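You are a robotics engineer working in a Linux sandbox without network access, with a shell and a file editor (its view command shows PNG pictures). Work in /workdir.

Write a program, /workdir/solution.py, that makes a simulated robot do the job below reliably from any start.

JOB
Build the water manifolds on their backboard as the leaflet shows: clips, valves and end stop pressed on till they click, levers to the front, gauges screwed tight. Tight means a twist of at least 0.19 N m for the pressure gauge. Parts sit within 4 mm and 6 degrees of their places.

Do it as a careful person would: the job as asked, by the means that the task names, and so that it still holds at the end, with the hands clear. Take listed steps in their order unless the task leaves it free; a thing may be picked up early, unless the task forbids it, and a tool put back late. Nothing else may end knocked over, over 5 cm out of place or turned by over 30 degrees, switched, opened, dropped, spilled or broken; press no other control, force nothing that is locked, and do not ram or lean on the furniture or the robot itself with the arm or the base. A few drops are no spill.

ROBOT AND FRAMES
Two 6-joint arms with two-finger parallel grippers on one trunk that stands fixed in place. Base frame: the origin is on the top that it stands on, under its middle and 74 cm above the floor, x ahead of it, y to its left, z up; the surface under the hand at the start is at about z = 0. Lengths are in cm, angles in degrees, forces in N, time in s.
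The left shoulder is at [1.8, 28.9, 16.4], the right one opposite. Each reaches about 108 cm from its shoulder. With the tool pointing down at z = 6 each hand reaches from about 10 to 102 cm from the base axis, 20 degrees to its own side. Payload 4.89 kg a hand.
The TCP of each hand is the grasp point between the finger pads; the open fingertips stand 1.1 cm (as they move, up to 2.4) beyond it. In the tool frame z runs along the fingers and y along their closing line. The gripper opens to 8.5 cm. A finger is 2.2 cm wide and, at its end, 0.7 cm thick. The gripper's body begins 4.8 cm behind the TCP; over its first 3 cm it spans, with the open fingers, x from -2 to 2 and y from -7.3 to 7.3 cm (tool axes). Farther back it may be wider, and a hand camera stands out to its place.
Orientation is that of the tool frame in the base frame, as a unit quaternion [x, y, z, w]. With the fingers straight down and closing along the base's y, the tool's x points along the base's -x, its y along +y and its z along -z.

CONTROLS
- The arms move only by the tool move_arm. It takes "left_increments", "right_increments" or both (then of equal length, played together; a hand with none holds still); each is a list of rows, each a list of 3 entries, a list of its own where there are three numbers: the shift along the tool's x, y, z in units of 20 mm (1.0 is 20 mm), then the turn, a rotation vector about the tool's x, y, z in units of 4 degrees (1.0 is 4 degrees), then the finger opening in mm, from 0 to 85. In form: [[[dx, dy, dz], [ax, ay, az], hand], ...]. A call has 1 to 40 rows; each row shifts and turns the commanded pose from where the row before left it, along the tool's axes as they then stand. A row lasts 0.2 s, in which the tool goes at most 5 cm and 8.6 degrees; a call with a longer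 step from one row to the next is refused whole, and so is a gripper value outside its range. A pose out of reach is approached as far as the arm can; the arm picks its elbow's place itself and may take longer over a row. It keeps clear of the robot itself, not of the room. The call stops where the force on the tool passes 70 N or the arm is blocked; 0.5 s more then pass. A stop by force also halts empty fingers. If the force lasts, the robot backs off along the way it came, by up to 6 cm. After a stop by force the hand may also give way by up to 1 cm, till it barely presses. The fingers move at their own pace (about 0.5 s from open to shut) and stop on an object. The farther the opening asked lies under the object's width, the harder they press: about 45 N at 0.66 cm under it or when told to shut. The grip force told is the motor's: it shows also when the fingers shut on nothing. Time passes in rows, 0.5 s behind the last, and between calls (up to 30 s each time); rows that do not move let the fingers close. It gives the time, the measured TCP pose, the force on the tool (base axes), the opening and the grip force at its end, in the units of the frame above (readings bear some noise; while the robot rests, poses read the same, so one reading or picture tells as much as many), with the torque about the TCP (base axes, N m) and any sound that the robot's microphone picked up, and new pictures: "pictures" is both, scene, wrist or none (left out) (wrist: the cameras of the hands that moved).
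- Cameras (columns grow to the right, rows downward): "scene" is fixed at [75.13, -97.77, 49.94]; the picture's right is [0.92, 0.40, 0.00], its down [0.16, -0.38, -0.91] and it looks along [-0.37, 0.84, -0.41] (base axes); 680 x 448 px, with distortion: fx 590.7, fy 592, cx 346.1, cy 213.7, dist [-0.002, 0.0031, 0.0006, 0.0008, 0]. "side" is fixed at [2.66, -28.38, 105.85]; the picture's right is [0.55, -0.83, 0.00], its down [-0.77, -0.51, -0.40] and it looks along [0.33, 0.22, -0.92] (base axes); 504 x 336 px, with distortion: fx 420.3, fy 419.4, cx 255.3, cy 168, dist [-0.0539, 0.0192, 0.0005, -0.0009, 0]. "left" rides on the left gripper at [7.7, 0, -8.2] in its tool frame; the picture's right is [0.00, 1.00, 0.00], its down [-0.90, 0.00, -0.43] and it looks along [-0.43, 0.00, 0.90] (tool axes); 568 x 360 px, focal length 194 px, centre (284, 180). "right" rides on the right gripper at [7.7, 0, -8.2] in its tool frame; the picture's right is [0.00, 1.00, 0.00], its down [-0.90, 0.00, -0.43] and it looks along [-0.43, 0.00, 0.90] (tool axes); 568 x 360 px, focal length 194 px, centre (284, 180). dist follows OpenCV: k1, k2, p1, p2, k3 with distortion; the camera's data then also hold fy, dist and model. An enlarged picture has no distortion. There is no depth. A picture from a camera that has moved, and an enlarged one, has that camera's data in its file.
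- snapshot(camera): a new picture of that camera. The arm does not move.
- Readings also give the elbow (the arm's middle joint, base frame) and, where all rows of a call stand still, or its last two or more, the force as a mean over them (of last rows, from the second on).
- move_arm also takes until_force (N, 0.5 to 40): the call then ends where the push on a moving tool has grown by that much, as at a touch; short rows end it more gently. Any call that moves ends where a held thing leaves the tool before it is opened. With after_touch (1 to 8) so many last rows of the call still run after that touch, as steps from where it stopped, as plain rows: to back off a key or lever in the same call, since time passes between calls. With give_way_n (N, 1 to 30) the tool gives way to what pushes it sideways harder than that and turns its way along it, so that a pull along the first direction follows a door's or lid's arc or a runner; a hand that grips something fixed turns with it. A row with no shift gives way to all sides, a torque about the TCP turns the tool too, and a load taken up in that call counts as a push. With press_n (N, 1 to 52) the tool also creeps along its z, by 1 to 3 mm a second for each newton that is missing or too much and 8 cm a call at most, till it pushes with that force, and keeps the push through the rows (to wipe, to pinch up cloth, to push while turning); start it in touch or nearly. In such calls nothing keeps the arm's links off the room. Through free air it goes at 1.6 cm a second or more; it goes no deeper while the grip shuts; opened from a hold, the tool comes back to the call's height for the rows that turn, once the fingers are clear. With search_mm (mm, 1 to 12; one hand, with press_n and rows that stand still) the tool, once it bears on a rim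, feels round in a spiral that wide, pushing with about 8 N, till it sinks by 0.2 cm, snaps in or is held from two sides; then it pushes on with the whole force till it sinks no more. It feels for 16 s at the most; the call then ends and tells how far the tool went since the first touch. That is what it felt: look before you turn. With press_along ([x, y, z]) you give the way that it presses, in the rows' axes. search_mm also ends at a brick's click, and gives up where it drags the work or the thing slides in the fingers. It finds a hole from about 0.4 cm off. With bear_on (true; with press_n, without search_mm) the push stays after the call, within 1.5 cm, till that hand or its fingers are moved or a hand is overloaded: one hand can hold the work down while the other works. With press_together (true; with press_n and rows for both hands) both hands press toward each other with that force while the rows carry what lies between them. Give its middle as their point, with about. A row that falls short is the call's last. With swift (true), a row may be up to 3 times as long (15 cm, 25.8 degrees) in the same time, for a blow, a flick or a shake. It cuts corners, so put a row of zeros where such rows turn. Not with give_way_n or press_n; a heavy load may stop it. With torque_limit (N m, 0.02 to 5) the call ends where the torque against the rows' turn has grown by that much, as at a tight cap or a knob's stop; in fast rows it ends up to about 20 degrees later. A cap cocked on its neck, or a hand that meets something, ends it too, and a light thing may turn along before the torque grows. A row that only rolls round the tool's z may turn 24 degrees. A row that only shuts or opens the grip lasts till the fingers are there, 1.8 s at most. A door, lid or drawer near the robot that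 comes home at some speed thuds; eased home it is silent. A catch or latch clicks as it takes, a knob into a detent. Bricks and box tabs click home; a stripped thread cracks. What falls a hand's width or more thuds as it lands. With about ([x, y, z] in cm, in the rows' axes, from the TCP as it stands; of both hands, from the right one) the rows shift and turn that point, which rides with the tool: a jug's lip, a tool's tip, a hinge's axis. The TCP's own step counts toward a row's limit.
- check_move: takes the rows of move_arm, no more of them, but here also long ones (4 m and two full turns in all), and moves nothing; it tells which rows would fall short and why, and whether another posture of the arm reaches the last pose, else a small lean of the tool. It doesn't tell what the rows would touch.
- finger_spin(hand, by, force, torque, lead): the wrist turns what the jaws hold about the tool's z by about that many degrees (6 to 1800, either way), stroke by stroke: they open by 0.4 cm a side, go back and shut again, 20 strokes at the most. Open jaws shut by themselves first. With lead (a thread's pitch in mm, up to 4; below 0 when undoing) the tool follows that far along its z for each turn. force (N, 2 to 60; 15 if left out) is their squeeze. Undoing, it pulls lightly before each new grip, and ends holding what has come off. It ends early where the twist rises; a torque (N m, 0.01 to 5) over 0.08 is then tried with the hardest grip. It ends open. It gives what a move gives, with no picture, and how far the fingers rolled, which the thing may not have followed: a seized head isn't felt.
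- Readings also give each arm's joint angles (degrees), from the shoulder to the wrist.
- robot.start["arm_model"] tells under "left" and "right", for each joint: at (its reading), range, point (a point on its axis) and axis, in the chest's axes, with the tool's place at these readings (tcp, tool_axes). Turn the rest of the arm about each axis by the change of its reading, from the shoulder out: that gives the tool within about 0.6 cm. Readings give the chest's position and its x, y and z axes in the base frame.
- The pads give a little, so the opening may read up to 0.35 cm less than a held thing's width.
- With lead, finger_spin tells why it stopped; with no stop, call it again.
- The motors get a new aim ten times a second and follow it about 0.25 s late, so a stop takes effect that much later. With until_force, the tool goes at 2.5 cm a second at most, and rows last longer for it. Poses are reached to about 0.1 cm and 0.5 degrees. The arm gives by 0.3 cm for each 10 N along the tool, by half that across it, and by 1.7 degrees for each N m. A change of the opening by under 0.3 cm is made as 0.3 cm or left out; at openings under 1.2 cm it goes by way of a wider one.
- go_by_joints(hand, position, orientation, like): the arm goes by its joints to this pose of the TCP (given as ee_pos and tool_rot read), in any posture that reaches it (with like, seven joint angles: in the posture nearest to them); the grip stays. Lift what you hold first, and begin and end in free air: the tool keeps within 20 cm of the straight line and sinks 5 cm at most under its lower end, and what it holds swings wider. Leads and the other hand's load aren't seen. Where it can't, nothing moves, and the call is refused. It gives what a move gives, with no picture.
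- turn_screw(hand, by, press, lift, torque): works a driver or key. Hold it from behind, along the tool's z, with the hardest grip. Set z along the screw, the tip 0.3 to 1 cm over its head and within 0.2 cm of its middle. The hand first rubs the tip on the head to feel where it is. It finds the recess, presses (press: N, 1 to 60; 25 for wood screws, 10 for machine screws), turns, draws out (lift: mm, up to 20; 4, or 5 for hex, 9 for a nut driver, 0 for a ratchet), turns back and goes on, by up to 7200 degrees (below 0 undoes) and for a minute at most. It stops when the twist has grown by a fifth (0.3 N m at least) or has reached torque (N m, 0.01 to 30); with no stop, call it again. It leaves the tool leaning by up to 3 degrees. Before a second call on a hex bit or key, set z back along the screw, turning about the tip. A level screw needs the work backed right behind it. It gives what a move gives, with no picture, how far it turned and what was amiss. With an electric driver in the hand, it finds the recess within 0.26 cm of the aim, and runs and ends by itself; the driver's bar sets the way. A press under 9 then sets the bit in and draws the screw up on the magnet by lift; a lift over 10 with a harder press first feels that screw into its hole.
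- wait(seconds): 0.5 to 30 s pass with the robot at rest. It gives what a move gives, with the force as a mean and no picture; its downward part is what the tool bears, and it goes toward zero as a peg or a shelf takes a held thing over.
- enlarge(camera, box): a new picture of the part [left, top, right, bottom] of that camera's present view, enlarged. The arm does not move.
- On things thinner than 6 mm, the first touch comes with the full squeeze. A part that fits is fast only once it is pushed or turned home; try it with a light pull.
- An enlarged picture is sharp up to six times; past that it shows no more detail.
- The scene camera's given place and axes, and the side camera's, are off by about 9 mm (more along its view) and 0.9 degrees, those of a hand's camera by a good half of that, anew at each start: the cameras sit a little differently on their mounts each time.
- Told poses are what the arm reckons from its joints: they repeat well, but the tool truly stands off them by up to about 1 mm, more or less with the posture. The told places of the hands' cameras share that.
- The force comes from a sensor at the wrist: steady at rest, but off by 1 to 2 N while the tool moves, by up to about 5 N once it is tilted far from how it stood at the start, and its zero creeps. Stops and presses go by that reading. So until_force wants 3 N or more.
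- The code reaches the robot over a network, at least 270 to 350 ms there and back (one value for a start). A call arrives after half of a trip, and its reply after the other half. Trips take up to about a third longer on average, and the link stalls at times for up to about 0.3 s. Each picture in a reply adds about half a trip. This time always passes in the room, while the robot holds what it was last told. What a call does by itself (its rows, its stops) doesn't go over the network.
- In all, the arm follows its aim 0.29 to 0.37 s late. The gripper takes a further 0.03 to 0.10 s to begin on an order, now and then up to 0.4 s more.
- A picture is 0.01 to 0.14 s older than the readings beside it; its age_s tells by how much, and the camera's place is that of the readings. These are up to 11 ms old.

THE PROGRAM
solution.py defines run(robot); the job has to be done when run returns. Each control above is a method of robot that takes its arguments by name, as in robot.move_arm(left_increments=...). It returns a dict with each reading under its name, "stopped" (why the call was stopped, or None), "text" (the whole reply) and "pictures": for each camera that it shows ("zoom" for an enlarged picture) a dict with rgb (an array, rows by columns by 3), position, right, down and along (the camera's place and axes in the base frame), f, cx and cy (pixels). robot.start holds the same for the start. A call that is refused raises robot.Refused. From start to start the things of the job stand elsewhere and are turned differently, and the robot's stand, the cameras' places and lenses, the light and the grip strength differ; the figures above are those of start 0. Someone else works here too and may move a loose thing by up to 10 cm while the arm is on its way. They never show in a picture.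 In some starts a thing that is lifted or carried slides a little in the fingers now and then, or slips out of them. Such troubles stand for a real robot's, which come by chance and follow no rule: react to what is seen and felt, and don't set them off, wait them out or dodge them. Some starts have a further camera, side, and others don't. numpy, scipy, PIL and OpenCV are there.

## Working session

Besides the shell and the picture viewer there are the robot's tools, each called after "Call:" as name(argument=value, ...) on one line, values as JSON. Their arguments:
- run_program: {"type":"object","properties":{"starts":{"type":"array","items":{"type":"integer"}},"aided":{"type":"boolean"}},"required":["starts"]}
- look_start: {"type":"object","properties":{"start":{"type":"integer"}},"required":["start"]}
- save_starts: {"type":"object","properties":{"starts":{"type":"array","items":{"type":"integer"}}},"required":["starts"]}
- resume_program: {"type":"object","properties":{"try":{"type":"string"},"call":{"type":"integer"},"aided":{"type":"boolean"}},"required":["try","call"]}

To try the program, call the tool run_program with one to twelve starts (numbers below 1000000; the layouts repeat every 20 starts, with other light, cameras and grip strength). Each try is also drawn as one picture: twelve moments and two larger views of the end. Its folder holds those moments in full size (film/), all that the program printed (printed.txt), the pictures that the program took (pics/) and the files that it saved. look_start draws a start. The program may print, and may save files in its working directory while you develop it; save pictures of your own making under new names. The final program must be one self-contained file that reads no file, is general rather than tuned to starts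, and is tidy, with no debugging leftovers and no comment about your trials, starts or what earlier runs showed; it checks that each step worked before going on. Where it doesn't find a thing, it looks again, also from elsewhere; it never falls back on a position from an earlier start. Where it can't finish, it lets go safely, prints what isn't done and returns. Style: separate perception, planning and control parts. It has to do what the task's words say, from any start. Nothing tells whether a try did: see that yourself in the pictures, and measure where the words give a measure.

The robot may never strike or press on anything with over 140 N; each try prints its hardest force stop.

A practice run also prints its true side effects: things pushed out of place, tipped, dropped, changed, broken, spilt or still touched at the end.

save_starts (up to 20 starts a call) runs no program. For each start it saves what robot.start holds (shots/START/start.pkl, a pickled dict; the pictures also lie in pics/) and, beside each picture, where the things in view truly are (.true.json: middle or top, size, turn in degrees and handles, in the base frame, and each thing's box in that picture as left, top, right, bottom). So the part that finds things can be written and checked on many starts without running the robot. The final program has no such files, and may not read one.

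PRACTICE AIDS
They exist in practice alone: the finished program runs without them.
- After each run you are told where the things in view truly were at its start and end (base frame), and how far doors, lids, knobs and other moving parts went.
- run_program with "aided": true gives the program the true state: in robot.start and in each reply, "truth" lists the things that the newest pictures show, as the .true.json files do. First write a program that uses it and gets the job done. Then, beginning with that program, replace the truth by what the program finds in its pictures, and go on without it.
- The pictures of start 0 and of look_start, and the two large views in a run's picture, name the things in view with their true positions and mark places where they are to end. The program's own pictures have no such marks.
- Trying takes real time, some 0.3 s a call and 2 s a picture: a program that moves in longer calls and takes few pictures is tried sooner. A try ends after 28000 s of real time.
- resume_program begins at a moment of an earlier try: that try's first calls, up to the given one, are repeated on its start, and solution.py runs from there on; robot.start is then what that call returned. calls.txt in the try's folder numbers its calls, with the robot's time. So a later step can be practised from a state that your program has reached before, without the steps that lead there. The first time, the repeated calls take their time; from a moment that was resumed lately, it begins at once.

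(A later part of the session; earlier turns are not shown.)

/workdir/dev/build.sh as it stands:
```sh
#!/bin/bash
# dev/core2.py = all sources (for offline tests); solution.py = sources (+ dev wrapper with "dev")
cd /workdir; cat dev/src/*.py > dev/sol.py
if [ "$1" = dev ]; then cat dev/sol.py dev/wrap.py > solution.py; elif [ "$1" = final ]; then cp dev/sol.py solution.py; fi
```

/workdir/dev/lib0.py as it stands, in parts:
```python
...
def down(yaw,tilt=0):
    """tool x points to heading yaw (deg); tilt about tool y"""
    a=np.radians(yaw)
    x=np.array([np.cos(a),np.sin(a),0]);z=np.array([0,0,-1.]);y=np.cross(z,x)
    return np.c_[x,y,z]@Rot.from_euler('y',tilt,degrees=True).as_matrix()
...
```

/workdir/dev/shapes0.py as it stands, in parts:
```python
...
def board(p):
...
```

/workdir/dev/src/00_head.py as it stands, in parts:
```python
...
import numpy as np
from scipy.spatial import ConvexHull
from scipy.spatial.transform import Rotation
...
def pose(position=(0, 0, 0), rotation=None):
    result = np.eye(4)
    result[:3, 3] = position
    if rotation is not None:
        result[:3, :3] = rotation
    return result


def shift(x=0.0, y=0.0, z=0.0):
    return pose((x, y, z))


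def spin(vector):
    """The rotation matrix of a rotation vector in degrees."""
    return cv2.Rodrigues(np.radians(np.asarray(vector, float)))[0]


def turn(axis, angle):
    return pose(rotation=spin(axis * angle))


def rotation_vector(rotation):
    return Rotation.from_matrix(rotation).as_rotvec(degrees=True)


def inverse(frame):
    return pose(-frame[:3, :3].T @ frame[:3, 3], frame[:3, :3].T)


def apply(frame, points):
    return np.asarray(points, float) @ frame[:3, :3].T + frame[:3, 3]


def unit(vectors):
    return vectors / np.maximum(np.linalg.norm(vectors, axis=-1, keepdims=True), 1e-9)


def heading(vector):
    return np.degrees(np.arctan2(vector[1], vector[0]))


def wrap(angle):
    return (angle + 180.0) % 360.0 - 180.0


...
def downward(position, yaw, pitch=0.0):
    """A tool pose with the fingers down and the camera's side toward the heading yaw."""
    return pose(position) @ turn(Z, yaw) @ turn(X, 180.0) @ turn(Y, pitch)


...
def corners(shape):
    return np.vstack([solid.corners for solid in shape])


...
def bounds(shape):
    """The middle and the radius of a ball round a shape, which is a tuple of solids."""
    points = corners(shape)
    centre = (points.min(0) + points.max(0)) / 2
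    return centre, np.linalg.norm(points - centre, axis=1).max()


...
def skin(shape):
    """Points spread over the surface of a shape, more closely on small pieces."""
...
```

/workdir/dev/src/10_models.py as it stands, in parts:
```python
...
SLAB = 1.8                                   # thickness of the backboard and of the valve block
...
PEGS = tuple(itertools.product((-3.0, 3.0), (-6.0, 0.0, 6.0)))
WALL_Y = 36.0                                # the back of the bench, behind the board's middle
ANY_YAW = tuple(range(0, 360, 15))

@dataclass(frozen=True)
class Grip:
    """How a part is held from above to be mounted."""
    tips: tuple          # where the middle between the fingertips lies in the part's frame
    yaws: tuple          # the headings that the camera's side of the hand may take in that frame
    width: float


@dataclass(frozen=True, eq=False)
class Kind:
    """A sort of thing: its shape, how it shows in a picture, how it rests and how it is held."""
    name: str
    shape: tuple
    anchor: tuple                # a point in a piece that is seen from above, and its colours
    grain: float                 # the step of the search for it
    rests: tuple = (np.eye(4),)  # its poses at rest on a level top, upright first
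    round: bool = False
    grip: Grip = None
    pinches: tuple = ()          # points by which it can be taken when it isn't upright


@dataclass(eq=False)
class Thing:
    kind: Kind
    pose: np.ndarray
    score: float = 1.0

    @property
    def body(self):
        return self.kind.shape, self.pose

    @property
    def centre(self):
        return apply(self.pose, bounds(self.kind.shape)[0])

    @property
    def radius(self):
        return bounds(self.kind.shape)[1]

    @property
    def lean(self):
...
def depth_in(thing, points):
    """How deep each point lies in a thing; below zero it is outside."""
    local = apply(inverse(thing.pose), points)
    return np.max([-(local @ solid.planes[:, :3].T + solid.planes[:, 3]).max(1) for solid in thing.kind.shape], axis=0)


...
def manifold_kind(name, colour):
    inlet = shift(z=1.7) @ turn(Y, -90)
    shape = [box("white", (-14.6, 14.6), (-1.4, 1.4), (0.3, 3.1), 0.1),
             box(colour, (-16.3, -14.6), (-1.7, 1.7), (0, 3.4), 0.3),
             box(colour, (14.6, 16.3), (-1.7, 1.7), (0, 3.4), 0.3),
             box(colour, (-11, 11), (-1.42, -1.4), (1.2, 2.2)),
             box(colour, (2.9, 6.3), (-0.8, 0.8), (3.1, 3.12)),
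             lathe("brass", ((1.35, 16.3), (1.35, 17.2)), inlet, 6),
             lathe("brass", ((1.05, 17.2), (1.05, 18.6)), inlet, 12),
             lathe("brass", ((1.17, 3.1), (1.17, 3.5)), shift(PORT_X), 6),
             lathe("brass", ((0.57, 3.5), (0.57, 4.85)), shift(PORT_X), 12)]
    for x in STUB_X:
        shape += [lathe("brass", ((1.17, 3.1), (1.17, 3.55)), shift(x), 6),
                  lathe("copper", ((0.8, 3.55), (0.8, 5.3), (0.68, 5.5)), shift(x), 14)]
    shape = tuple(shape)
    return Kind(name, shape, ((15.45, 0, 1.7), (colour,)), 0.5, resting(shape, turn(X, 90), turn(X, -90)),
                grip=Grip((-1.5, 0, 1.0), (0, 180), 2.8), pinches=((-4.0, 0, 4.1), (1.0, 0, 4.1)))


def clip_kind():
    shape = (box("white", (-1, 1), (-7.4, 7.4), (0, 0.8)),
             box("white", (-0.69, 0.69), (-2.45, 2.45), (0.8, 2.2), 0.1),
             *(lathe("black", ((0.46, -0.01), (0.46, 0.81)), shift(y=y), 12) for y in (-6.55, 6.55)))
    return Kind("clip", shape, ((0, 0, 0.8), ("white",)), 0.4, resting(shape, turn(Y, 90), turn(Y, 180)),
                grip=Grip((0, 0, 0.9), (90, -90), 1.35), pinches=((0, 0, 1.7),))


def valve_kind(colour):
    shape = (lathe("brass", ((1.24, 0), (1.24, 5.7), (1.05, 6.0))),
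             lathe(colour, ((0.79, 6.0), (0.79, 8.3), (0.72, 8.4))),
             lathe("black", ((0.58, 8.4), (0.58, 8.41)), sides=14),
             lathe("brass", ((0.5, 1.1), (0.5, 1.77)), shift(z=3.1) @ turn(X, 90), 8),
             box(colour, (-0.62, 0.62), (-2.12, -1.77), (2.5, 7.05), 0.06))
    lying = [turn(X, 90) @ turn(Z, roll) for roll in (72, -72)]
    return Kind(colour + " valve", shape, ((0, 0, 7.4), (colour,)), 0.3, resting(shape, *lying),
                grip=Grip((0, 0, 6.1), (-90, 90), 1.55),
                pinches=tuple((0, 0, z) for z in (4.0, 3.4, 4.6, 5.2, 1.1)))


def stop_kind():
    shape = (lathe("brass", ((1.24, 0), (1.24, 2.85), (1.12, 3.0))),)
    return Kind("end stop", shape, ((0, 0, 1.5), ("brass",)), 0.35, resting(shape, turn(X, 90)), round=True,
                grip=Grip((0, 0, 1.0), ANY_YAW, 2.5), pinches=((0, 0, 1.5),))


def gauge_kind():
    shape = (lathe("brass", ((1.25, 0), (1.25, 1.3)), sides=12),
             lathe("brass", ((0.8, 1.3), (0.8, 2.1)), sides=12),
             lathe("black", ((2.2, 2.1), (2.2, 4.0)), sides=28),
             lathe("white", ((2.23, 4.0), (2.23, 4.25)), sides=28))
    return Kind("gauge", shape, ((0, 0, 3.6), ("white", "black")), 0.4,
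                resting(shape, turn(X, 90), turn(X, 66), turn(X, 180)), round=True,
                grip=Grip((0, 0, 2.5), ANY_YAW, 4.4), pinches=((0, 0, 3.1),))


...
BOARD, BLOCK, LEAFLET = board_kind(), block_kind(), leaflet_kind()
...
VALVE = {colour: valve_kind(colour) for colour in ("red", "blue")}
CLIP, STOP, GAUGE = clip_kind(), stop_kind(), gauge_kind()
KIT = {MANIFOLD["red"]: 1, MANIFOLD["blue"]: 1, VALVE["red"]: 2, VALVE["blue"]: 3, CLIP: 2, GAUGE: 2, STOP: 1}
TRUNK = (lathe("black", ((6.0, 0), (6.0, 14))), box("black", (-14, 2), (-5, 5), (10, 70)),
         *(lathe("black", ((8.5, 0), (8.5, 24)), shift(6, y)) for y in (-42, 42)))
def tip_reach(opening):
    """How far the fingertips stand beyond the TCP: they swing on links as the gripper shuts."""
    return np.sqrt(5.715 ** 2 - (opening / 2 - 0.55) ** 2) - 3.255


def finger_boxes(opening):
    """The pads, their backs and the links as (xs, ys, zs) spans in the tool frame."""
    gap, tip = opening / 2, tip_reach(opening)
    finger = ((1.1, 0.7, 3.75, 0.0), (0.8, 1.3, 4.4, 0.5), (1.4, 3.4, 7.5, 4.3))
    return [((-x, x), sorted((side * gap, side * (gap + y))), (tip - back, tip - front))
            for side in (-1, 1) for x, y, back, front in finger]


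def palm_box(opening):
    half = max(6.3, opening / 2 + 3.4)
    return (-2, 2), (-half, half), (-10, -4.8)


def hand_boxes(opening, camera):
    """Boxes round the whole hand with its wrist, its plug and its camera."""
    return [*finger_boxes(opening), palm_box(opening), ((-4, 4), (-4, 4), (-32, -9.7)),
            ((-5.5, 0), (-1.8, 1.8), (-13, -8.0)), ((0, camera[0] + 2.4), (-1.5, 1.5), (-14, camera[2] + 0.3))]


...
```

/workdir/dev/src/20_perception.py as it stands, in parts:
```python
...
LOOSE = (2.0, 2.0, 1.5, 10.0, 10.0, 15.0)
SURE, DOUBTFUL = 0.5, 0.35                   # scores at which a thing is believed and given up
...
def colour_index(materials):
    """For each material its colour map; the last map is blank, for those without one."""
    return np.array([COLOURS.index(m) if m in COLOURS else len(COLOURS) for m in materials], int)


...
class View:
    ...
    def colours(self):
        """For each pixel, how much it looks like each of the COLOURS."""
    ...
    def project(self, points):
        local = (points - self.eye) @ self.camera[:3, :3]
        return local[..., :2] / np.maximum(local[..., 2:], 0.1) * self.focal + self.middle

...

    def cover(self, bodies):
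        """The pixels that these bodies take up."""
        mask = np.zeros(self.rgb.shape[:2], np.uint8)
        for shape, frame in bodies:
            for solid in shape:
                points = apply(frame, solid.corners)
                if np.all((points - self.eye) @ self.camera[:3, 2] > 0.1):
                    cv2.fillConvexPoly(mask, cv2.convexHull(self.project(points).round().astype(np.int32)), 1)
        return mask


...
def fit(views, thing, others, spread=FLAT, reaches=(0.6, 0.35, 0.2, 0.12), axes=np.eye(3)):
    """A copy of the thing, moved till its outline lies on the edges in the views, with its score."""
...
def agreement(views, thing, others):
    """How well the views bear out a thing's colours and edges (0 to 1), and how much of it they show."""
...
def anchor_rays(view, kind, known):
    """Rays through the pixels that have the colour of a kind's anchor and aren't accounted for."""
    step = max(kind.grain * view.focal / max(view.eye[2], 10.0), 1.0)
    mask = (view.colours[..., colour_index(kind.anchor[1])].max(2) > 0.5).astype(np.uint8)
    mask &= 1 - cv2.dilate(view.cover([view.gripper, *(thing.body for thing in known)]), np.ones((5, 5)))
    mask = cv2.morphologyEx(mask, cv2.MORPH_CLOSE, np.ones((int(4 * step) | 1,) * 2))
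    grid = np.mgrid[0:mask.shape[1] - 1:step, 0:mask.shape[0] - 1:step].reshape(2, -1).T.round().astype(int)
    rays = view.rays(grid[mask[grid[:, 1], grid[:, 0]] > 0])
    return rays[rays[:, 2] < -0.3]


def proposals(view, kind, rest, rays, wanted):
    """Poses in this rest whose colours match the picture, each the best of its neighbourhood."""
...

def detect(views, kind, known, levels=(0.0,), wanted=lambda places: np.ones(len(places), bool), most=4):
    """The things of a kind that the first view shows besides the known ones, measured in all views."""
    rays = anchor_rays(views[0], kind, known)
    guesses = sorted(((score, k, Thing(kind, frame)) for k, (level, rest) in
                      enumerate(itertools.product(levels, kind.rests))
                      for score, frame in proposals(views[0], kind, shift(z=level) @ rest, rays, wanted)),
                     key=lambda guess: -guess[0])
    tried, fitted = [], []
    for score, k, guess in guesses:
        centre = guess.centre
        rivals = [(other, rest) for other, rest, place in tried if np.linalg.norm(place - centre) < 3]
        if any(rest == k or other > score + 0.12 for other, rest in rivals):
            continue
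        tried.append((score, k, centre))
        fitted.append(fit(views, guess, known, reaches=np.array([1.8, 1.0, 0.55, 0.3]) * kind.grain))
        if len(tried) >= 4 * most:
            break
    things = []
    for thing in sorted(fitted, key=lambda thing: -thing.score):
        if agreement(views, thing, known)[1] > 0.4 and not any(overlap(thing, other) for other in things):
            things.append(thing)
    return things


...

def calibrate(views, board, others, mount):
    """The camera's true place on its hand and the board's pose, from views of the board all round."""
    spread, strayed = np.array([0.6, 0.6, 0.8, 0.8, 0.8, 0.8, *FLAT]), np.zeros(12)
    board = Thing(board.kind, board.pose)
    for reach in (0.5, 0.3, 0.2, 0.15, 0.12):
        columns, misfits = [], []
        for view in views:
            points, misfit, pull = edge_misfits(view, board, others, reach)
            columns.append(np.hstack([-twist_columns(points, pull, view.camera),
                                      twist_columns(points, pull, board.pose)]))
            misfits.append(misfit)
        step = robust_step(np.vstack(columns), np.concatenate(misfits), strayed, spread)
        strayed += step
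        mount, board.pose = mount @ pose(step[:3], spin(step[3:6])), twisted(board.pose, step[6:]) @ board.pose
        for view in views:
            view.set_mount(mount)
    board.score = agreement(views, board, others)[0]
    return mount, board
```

```bash
cd /workdir; python3 - <<'E'
p='/workdir/dev/src/10_models.py';s=open(p).read()
s=s.replace("    grip: Grip = None\n","    grips: tuple = ()            # the best first\n")
s=s.replace("grip=Grip((-1.5, 0, 1.0), (0, 180), 2.8), pinches=((-4.0, 0, 4.1), (1.0, 0, 4.1)))",
 "grips=tuple(Grip((-1.5, 0, z), (0, 180), 2.8) for z in (1.0, 2.1)),\n                pinches=((-4.0, 0, 4.1), (1.0, 0, 4.1)))")
s=s.replace("grip=Grip((0, 0, 0.9), (90, -90), 1.35), pinches=((0, 0, 1.7),))",
 "grips=(Grip((0, 0, 0.92), (90, -90), 1.35), Grip((0, 0, 0.92), (0, 180), 4.9)),\n                pinches=((0, 0, 1.7),))")
s=s.replace("grip=Grip((0, 0, 6.1), (-90, 90), 1.55),","grips=(Grip((0, 0, 6.1), (-90,), 1.55), Grip((0, 0, 6.1), (90,), 1.55)),")
s=s.replace("grip=Grip((0, 0, 1.0), ANY_YAW, 2.5), pinches","grips=tuple(Grip((0, 0, z), ANY_YAW, 2.5) for z in (1.0, 2.0)), pinches")
s=s.replace("grip=Grip((0, 0, 2.5), ANY_YAW, 4.4), pinches","grips=(Grip((0, 0, 2.6), ANY_YAW, 4.4),), pinches")
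s=s.replace('''    return [*finger_boxes(opening), palm_box(opening), ((-4, 4), (-4, 4), (-32, -9.7)),
            ((-5.5, 0), (-1.8, 1.8), (-13, -8.0)), ((0, camera[0] + 2.4), (-1.5, 1.5), (-14, camera[2] + 0.3))]''',
'''    return np.array([*finger_boxes(opening), palm_box(opening), ((-4, 4), (-4, 4), (-30, -9.7)),
                     ((-5.5, 0), (-1.8, 1.8), (-13, -8.0)),
                     ((0, camera[0] + 2.4), (-1.5, 1.5), (-14, camera[2] + 0.3))])''')
open(p,'w').write(s)

p='/workdir/dev/src/20_perception.py';s=open(p).read()
s=s.replace('''    def cover(self, bodies):
        """The pixels that these bodies take up."""
        mask = np.zeros(self.rgb.shape[:2], np.uint8)
        for shape, frame in bodies:
            for solid in shape:
                points = apply(frame, solid.corners)
                if np.all((points - self.eye) @ self.camera[:3, 2] > 0.1):
                    cv2.fillConvexPoly(mask, cv2.convexHull(self.project(points).round().astype(np.int32)), 1)
        return mask
''','''    def cover(self, bodies):
        """The pixels that these bodies take up."""
        mask = np.zeros(self.rgb.shape[:2], np.uint8)
        for shape, frame in bodies:
            for solid in shape:
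                points = apply(frame, solid.corners)
                if np.all((points - self.eye) @ self.camera[:3, 2] > 0.1):
                    cv2.fillConvexPoly(mask, cv2.convexHull(self.project(points).round().astype(np.int32)), 1)
        return cv2.dilate(mask, np.ones((5, 5)))
''')
s=s.replace('''    mask = (view.colours[..., colour_index(kind.anchor[1])].max(2) > 0.5).astype(np.uint8)
    mask &= 1 - cv2.dilate(view.cover([view.gripper, *(thing.body for thing in known)]), np.ones((5, 5)))
''','''    colours = kind.anchor[1]
    accounted = [([solid for solid in thing.kind.shape if solid.material in colours or thing.kind is LEAFLET],
                  thing.pose) for thing in known]
    mask = (view.colours[..., colour_index(colours)].max(2) > 0.5) * (1 - view.cover([view.gripper, *accounted]))
''')
i=s.index("def detect(");j=s.index("def calibrate(")
s=s[:i]+'''def detect(views, kind, known, levels=(0.0,), wanted=lambda places, level: np.ones(len(places), bool)):
    """Sightings of a kind in the first view, besides the known things, measured in all views; best first."""
    rays = anchor_rays(views[0], kind, known)
    guesses = [(score - 0.05 * (rest is not kind.rests[0]), way, Thing(kind, frame))
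               for way, (level, rest) in enumerate(itertools.product(levels, kind.rests))
               for score, frame in proposals(views[0], kind, shift(z=level) @ rest, rays,
                                             lambda places: wanted(places, level))]
    tried, sightings = [], []
    for score, way, guess in sorted(guesses, key=lambda guess: -guess[0]):
        centre = guess.centre
        if any(np.linalg.norm(place - centre) < 3 and (way == other_way or other_score > score + 0.15)
               for other_score, other_way, place in tried):
            continue
        tried.append((score, way, centre))
        sighting = fit(views, guess, known, reaches=np.array([1.8, 1.0, 0.55, 0.3]) * kind.grain)
        if agreement(views, sighting, known)[1] > 0.4:
            sightings.append(sighting)
        if len(tried) >= 20:
            break
    return sorted(sightings, key=lambda thing: -thing.score)


def measure(views, thing, others):
    """A thing's pose: flat on its top, unless the views say clearly that it is otherwise."""
    flat = fit(views, thing, others)
    loose = fit(views, flat, others, LOOSE, (0.6, 0.6, 0.35, 0.2, 0.12))
    return loose if loose.score > flat.score + (0.06 if flat.lean < 1 else 0.0) else flat


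def overlap(first, second):
    """Whether two sightings claim the same room."""
    if np.linalg.norm(first.centre - second.centre) > first.radius + second.radius:
        return False
    return bool(np.any(depth_in(second, apply(first.pose, skin(first.kind.shape))) > 0.35))


'''+s[j:]
s=s.replace("for reach in (0.5, 0.3, 0.2, 0.15, 0.12):","for reach in (1.6, 1.2, 0.8, 0.5, 0.3, 0.2, 0.15, 0.12):")
s+='''

@dataclass
class Bench:
    """What is known to stand on the bench."""
    board: Thing = None
    leaflet: Thing = None
    block: Thing = None
    loose: list = field(default_factory=list)
    mounted: list = field(default_factory=list)
    footing: list = field(default_factory=list)      # places at which something has been seen to rest

    def things(self, *left_out):
        everything = (self.board, self.leaflet, self.block, *self.loose, *self.mounted)
        return [thing for thing in everything if thing is not None and thing not in left_out]

    def lacking(self, kind):
        return KIT[kind] - sum(thing.kind is kind for thing in self.loose + self.mounted)

    def over_slab(self, points, margin=0.0):
        """Which points lie over the backboard or the valve block."""
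        over = np.zeros(len(points), bool)
        for slab in (self.board, self.block):
            if slab is not None:
                local = np.abs(apply(inverse(slab.pose), points)[:, :2])
                over |= np.all(local < slab.kind.shape[0].high[:2] + margin, axis=1)
        return over

    def wall_gap(self, points):
        if self.board is None:
            return np.full(len(points), np.inf)
        return WALL_Y - apply(inverse(self.board.pose), points)[:, 1]

    def may_hold(self, places, level):
        """Where a thing can rest at this level."""
        inside = (self.wall_gap(places) > 2) & (np.hypot(*places[:, :2].T) > 6)
        if level == 0:
            return inside & ~self.over_slab(places, -2.0)
        return inside & (self.over_slab(places, 5.0) | (self.block is None))

    def update(self, views, kinds):
        """Brings the loose things of these kinds into line with what a pair of views shows."""
        for kind in kinds:
            due = [thing for thing in self.loose
                   if thing.kind is kind and agreement(views, thing, self.things(thing))[1] > 0.5]
            again = [fit(views, thing, self.things(thing)) for thing in due]
            self.loose = [thing for thing in self.loose if thing not in due]
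            fresh = [sighting for order in (views, views[::-1])
                     for sighting in detect(order, kind, self.things(), (0.0, SLAB), self.may_hold)]
            for sighting in sorted(again + fresh, key=lambda thing: 0.08 * (thing.lean > 20) - thing.score):
                if sighting.score > DOUBTFUL and not any(overlap(sighting, o) for o in self.loose + self.mounted):
                    thing = measure(views, sighting, self.things())
                    if thing.score > (DOUBTFUL if sighting in again else SURE):
                        self.loose.append(thing)
                        self.footing.append(thing.centre[:2])
            if kind in VALVE.values():
                self.update_block(views)

    def update_block(self, views):
        """The valve block is told by its edges and by the valves that stand on its pegs."""
        standing = [thing for thing in self.loose if thing.kind in VALVE.values() and thing.lean < 10
                    and abs(thing.pose[2, 3] - SLAB) < 0.5]
        others = self.things(self.block)
        if self.block is not None:
            score, share = agreement(views, fit(views, self.block, others), others)
            if share < 0.3 or score > SURE or not standing:
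                return
        pegs = np.array([(x, y, SLAB) for x, y in PEGS])
        guesses = [shift(*valve.pose[:2, 3]) @ turn(Z, heading(valve.pose[:, 0])) @ shift(-x, -y)
                   for valve in standing[:3] for x, y in PEGS]
        blocks = [fit(views, Thing(BLOCK, guess), others, reaches=(0.9, 0.5, 0.3, 0.15)) for guess in guesses]

        def merit(block):
            taken = sum(np.linalg.norm(apply(block.pose, pegs) - v.pose[:3, 3], axis=1).min() < 0.6 for v in standing)
            return block.score + 0.1 * taken

        if blocks and max(blocks, key=merit).score > DOUBTFUL:
            self.block = max(blocks, key=merit)
'''
open(p,'w').write(s)
E
cat > dev/src/30_planning.py <<'E'


# ======================================================================================
# Planning
# ======================================================================================

ROOMY, SNUG = 1.6, 0.15                      # the clearances kept on the way and at a grasp
HOVER = 9.0                                  # the height over a grasp from which the hand comes down
FULLY_OPEN = 8.5


class Linkage:
    """The kinematics of one arm, from the robot's own description of it."""
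    HOME = np.array([0.0, 0, 0, 90, 90, 90, 0])

    def __init__(self, model, chest):
        self.at, self.range = np.array(model["at"]), np.array(model["range"])
        self.points, self.axes = apply(chest, model["point"]), np.array(model["axis"]) @ chest[:3, :3].T
        axes = Rotation.from_matrix(np.transpose(model["tool_axes"])).as_matrix()
        self.tool = chest @ pose(model["tcp"], axes)
        self.base = self.points[0]

    def forward(self, angles):
        """The tool's pose, and a point on each joint's axis with its direction."""
        frame, points, axes = np.eye(4), [], []
        for point, axis, angle in zip(self.points, self.axes, angles - self.at):
            points.append(apply(frame, point))
            axes.append(frame[:3, :3] @ axis)
            rotation = spin(axis * angle)
            frame = frame @ pose(point - rotation @ point, rotation)
        return frame @ self.tool, np.array(points), np.array(axes)

    def solve(self, goal):
        """The joint angles for a tool pose, with the elbow up and the wrist unflipped; None if there are none."""
        angles = self.HOME.copy()
        tool = self.forward(angles)[0]
        wrist = apply(goal, (0, 0, -24))
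        angles[0] = wrap(heading(wrist - self.base) - heading(tool[:3, 3] - self.base)) * self.axes[0, 2]
        tool, _, axes = self.forward(angles)
        angles[6] = wrap(heading(goal[:, 1]) - heading(tool[:, 1])) * axes[6, 2]
        for _ in range(25):
            tool, points, axes = self.forward(angles)
            error = np.append(goal[:3, 3] - tool[:3, 3], rotation_vector(goal[:3, :3] @ tool[:3, :3].T))
            if np.abs(error).max() < 0.01:
                angles[6] = wrap(angles[6])
                return angles
            jacobian = np.hstack([np.radians(np.cross(axes, tool[:3, 3] - points)), axes])
            step = jacobian @ np.linalg.solve(jacobian.T @ jacobian + 1e-4 * np.eye(6), error)
            angles += step / max(1.0, np.abs(step).max() / 25)
        return None

    def allows(self, angles):
        """Whether a posture keeps off the joints' ends and off the wrist's dead points."""
        if angles is None:
            return False
        slack = np.minimum(angles - self.range[:, 0], self.range[:, 1] - angles)[np.ptp(self.range, axis=1) > 0]
        return slack.min() > 4 and 20 < angles[5] < 160 and angles[3] > 12

    def strain(self, angles):
        """How awkward a posture is: 0 for a half-bent elbow and an unwound wrist."""
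        return ((angles[3] - 95) / 60) ** 2 * 0.5 + (angles[6] / 175) ** 2 * 0.5 + ((angles[5] - 90) / 60) ** 2 * 0.3


class Room:
    """The obstacles round the arms, for asking how far a hand or an arm keeps from them."""
    LINK_RADIUS = 6.0

    def __init__(self, bench, *left_out):
        self.bench = bench
        points = np.vstack([[(0, 0, 0)], *(apply(t.pose, skin(t.kind.shape)) for t in bench.things(*left_out))])
        self.for_arm, self.for_hand = cKDTree(points), cKDTree(np.vstack([points, skin(TRUNK)]))

    def gap(self, tool, boxes):
        """The least distance from boxes in the tool frame to anything, as far as it is under ROOMY."""
        low, high = boxes[..., 0], boxes[..., 1]
        picks = np.array(list(itertools.product((0, 1), repeat=3)))
        tips = apply(tool, boxes[:, (0, 1, 2), picks].reshape(-1, 3))
        gap = min(ROOMY, np.min(tips[:, 2] - SLAB * self.bench.over_slab(tips)), self.bench.wall_gap(tips).min() - 2)
        reach = np.linalg.norm(high - low, axis=1) / 2 + ROOMY
        for k, near in enumerate(self.for_hand.query_ball_point(apply(tool, (low + high) / 2), reach)):
            if near:
                local = apply(inverse(tool), self.for_hand.data[near])
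                beyond = np.maximum(low[k] - local, local - high[k])
                gap = min(gap, np.min(np.linalg.norm(np.maximum(beyond, 0), axis=1) + np.minimum(beyond.max(1), 0)))
        return gap

    def arm_gap(self, joints):
        """The least distance from the forearm and the wrist to anything."""
        points = np.vstack([np.linspace(a, b, 5) for a, b in zip(joints[3:6], joints[4:7])])
        gaps = (self.for_arm.query(points)[0], self.bench.wall_gap(points) - 2, points[:, 2])
        return np.min(gaps) - self.LINK_RADIUS


@dataclass(eq=False)
class Limb:
    """What planning needs to know of an arm."""
    side: str
    linkage: Linkage
    mount: np.ndarray

    def boxes(self, opening, load=None):
        """Boxes round the hand and round its load, a thing whose pose is given in the tool frame."""
        boxes = hand_boxes(opening, self.mount[:3, 3])
        if load is None:
            return boxes
        points = apply(load.pose, corners(load.kind.shape))
        return np.vstack([boxes, [np.column_stack([points.min(0), points.max(0)])]])

    def effort(self, tool, room):
        """How awkward it is for the arm to hold this pose; infinite where it can't."""
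        angles = self.linkage.solve(tool)
        if not self.linkage.allows(angles) or room.arm_gap(self.linkage.forward(angles)[1]) < 0.5:
            return np.inf
        return self.linkage.strain(angles)


def raised(tool, by):
    return shift(z=by) @ tool


def sweep(limb, start, end, room, boxes):
    """The tool's poses as the joints turn evenly from one pose to another; None if it isn't clear."""
    first, last = limb.linkage.solve(start), limb.linkage.solve(end)
    if first is None or not limb.linkage.allows(last):
        return None
    poses = []
    for angles in np.linspace(first, last, int(np.abs((last - first) * (2, 2, 0, 2, 1, 1, 1)).max() / 6) + 2):
        tool, joints, _ = limb.linkage.forward(angles)
        if room.gap(tool, boxes) < ROOMY or room.arm_gap(joints) < 0.5:
            return None
        poses.append(tool)
    return poses


def routes(limb, start, goal, room, boxes):
    """Clear ways between two poses, lowest first: up, across (turning early or late) and down."""
    level = max(start[2, 3], goal[2, 3])
    for rise, late in itertools.product((0, 2, 4, 6, 9, 13, 18, 25), (0.0, 0.5, 1.0)):
        first, last = (raised(tool, level + rise - tool[2, 3]) for tool in (start, goal))
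        if min(room.gap(first, boxes), room.gap(last, boxes)) < ROOMY:
            continue
        middle = pose(first[:3, 3] + late * (last[:3, 3] - first[:3, 3]), first[:3, :3])
        before = sweep(limb, first, middle, room, boxes) if late else [first]
        after = before and sweep(limb, middle, last, room, boxes)
        if after:
            yield [[first], before[1:] + after[1:], [goal]]


def viewpoint(limb, target, height, yaw, aside=0.0):
    """The tool pose whose camera looks down on the target from this height, clear of the fingers."""
    tool = downward((0, 0, 0), yaw)
    eye = target + apply(tool, (0.2 * height, aside, -height))
    return shift(*(eye - apply(tool, limb.mount[:3, 3]))) @ tool


def stereo_choices(limbs, target, height, room, yaw=None):
    """Pairs of viewpoints side by side over a target, the easiest first, or those nearest to a heading."""
    choices = []
    for limb, way, lift in itertools.product(limbs, range(0, 360, 30), (0, 8, 16)):
        pair = [viewpoint(limb, target, height + lift, way, side * 0.2 * height) for side in (-1, 1)]
        if min(room.gap(tool, limb.boxes(FULLY_OPEN)) for tool in pair) >= ROOMY:
            effort = max(limb.effort(tool, room) for tool in pair)
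            choices.append((effort + lift / 4 + (0 if yaw is None else abs(wrap(way - yaw)) / 45), limb, pair))
    return [choice[1:] for choice in sorted(choices, key=lambda choice: choice[0]) if np.isfinite(choice[0])]


def parking_choices(limb, room):
    """High poses to the arm's own side, the farthest out first."""
    outward = np.sign(limb.linkage.base[1])
    for bearing in range(0, -91, -15):
        place = limb.linkage.base * (1, 1, 0) + 36 * spin(Z * outward * bearing) @ X + 42 * Z
        tool = downward(place, 180)
        if room.bench.wall_gap(place[None])[0] > 14 and np.isfinite(limb.effort(tool, room)):
            yield tool


@dataclass
class Grasp:
    """A way for a hand to take a thing."""
    limb: Limb
    tool: np.ndarray
    width: float
    opening: float
    cost: float

    def load(self, thing):
        return Thing(thing.kind, inverse(self.tool) @ thing.pose)


def free_opening(limb, tool, width, room):
    """The opening that leaves the fingers most room round a thing of this width, and that room."""
    return max(((min(room.gap(tool, limb.boxes(width + play)), 0.8 * play), width + play)
                for play in (1.4, 1.0, 0.7)), key=lambda option: option[0])[::-1]


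def rate_grasps(limbs, candidates, room):
    """Those of the (tool, width, cost) candidates that a hand can take, the best first."""
    grasps = []
    for (tool, width, cost), limb in itertools.product(candidates, limbs):
        opening, gap = free_opening(limb, tool, width, room)
        if gap >= SNUG and room.gap(tool, limb.boxes(width)) >= SNUG - 0.05:
            effort = limb.effort(tool, room) + limb.effort(raised(tool, HOVER), room)
            grasps.append(Grasp(limb, tool, width, opening, cost + effort / 2 + 4 * max(0.6 - gap, 0)))
    return sorted((grasp for grasp in grasps if np.isfinite(grasp.cost)), key=lambda grasp: grasp.cost)


def grips_from_above(thing):
    return [(thing.pose @ downward(np.add(grip.tips, Z * tip_reach(grip.width)), yaw), grip.width, 1.5 * rank)
            for rank, grip in enumerate(thing.kind.grips) for yaw in grip.yaws]


def pinch(thing, point, yaw, pitch, depth):
    """A tool pose that shuts on a thing about a point of it, and the width there; None if the hand would foul it."""
    tool = downward(apply(thing.pose, point), yaw, pitch) @ shift(z=depth)
    x, y, z = apply(inverse(tool) @ thing.pose, skin(thing.kind.shape)).T
    between = y[(np.abs(x) < 1.15) & (z < 0.05) & (z > -3.75)]
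    if len(between) < 8 or np.ptp(between) > 6.5:
        return None
    width = np.ptp(between)
    tool = tool @ shift(y=(between.min() + between.max()) / 2, z=-tip_reach(width))
    local = apply(inverse(tool) @ thing.pose, skin(thing.kind.shape))
    for spans in np.array([*finger_boxes(width + 0.3), palm_box(width)]):
        if np.any(np.all((local > spans[:, 0]) & (local < spans[:, 1]), axis=1)):
            return None
    return tool, width


def side_pinches(thing, pitches):
    """Grasps across a thing that isn't upright, the hand leaning by each pitch toward its top."""
    up = thing.pose[:3, 2]
    ways = [heading(up)] if thing.lean < 160 else [heading(thing.pose[:, 1]) + k * 45 for k in range(8)]
    candidates = []
    for way, (rank, point), (order, pitch), depth in itertools.product(
            ways, enumerate(thing.kind.pinches), enumerate(pitches), (0.9, 0.6, 0.35, 0.15)):
        for yaw, lean in ((way + 180, pitch), (way, -pitch)):
            found = pinch(thing, point, yaw, lean, depth)
            if found is not None:
                candidates.append((*found, 0.2 * rank + 0.25 * order + (0.9 - depth) + 0.3 * (lean < 0)))
    return candidates


def at_rest(thing, rotation):
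    """The thing's pose with this rotation, its middle over the origin and its foot on the bench."""
    frame = pose(rotation=rotation)
    centre = apply(frame, bounds(thing.kind.shape)[0])
    return shift(-centre[0], -centre[1], -apply(frame, corners(thing.kind.shape))[:, 2].min()) @ frame


def tipped_up(thing, grasp):
    """The rotation of a thing after it is turned up: upright, or on its side if it lay on its head."""
    up = thing.pose[:3, 2]
    if thing.lean < 135:
        return spin(unit(np.cross(up, Z)) * thing.lean) @ thing.pose[:3, :3]
    axis = grasp.tool[:3, 1] * np.sign(grasp.tool[:3, 1] @ np.cross(grasp.tool[:3, 2], -Z))
    return spin(axis * 90) @ thing.pose[:3, :3]


def free_spots(bench, thing, room):
    """Bare places on the bench, inside the ground on which things have been seen to rest; the roomiest first."""
    slab = apply(bench.board.pose, corners(BOARD.shape))[:, :2]
    hull = ConvexHull(np.vstack([slab, *bench.footing])).equations
    grid = apply(bench.board.pose, [(x, y, 0) for x in range(-48, 49, 4) for y in range(-32, 13, 4)])
    grid = grid[np.all(grid[:, :2] @ hull[:, :2].T + hull[:, 2] < 2, axis=1) & ~bench.over_slab(grid, 3)]
    space = room.for_hand.query(grid + Z)[0]
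    order = np.argsort(0.05 * np.linalg.norm(grid - thing.centre, axis=1) - np.minimum(space, 10))
    return grid[order][space[order] > 3][:12]


def deliveries(grasp, load, goals, room, gap):
    """Those goals for a held thing at which the hand can let go of it, the easiest first."""
    options = []
    for goal in goals:
        tool = goal @ inverse(load.pose)
        clear = room.gap(tool, grasp.limb.boxes(grasp.width + 1.0))
        if clear >= gap:
            effort = grasp.limb.effort(tool, room) + grasp.limb.effort(raised(tool, HOVER), room)
            options.append((effort / 2 + 2 * max(1.0 - clear, 0), goal))
    return [goal for cost, goal in sorted(options, key=lambda option: option[0]) if np.isfinite(cost)]


def mounting_plans(limbs, thing, seat, room):
    """(grasp, goal) pairs that bring an upright thing to its seat."""
    if thing.lean > 25:
        return
    yaws = range(0, 360, 30) if thing.kind.round else (0, 180) if thing.kind is CLIP else (0,)
    for grasp in rate_grasps(limbs, grips_from_above(thing), room):
        for goal in deliveries(grasp, grasp.load(thing), [seat @ turn(Z, yaw) for yaw in yaws], room, SNUG)[:2]:
            yield grasp, goal


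def setting_down(grasp, load, rotation, spots, room):
    """Poses on bare spots in which a held thing can be left with this rotation, in any heading."""
    rest = at_rest(load, rotation)
    footprint = np.array([np.column_stack([bound(apply(rest, corners(load.kind.shape)), axis=0)
                                           for bound in (np.min, np.max)])])
    for spot in spots:
        frames = [shift(*spot) @ turn(Z, yaw) for yaw in range(0, 360, 30)]
        goals = [frame @ rest for frame in frames if room.gap(raised(frame, ROOMY + 0.1), footprint) >= ROOMY]
        yield from deliveries(grasp, load, goals, room, 0.1)[:2]


def clearing_plans(limbs, thing, bench, room):
    """(grasp, goal) pairs that stand a thing up on a bare spot, and then those that only move it there."""
    spots = free_spots(bench, thing, room)
    if thing.lean > 25:
        lean = min(thing.lean, 90) / 2
        for grasp in rate_grasps(limbs, side_pinches(thing, lean + np.array([0, -10, 10, -20])), room)[:8]:
            for goal in itertools.islice(setting_down(grasp, grasp.load(thing), tipped_up(thing, grasp), spots, room), 3):
                yield grasp, goal
    candidates = side_pinches(thing, (0, 15, -15, 30, -30)) if thing.lean > 25 else grips_from_above(thing)
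    for grasp in rate_grasps(limbs, candidates, room)[:8]:
        for goal in itertools.islice(setting_down(grasp, grasp.load(thing), thing.pose[:3, :3], spots, room), 3):
            yield grasp, goal
E
sed -i 's/from scipy.spatial import ConvexHull$/from scipy.spatial import ConvexHull, cKDTree/' dev/src/00_head.py
dev/build.sh; python3 -c "
import sys;sys.path.insert(0,'dev');import sol"; grep -h "heard\|snap" runs/006_start0/printed.txt | cut -c1-330 | head -4; sed -n 1,200p dev/e4.py | grep -n "press\|until" | head
```

```text
## (8, 0, {'press_n': 25}) 71.0 [29.02, -1.42, 10.03] F [-1.4, -3.6, 22.2] M [0.07, -0.11, 0.01] w 1.27 45.1 None ["right joints allow a turn about the tool's z of: [170.0, -170.0]", 'heard: snap'] ["right joints allow a turn about the tool's z of", 'heard']
## (8, 0, {'press_n': 25}) 103.9 [48.09, -20.49, 9.3] F [-8.9, 1.0, 26.9] M [-0.02, 0.18, 0.03] w 1.27 44.6 None ["right joints allow a turn about the tool's z of: [210.0, -140.0]", 'heard: snap'] ["right joints allow a turn about the tool's z of", 'heard']
## (8, 0, {'press_n': 25}) 162.3 [35.19, -1.63, 15.01] F [-3.0, 0.7, 17.5] M [0.29, 0.29, 0.02] w 1.52 44.9 None ["left joints allow a turn about the tool's z of: [260.0, -80.0]", 'heard: snap'] ["left joints allow a turn about the tool's z of", 'heard']
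## (8, 0, {'press_n': 35}) 198.6 [38.77, -5.17, 14.61] F [-6.0, 6.4, 31.2] M [0.27, 0.26, 0.02] w 1.52 44.6 None ["left joints allow a turn about the tool's z of: [260.0, -80.0]", 'heard: snap'] ["left joints allow a turn about the tool's z of", 'heard']
25:        rows(h,12,.4,until_force=8);rows(h,3)
31:        rows(h,12,.3,until_force=6);rows(h,3)
32:        for f in(15,25,35,50): rows(h,8,press_n=f)
47:        rows(h,12,.3,until_force=6);rows(h,3)
48:        for f in(15,25,35,50): rows(h,8,press_n=f)
55:    rows(h,12,.3,until_force=6);rows(h,3)
56:    for f in(15,25,35,50): rows(h,8,press_n=f)
65:    rows(h,12,.2,until_force=5);rows(h,3)
```

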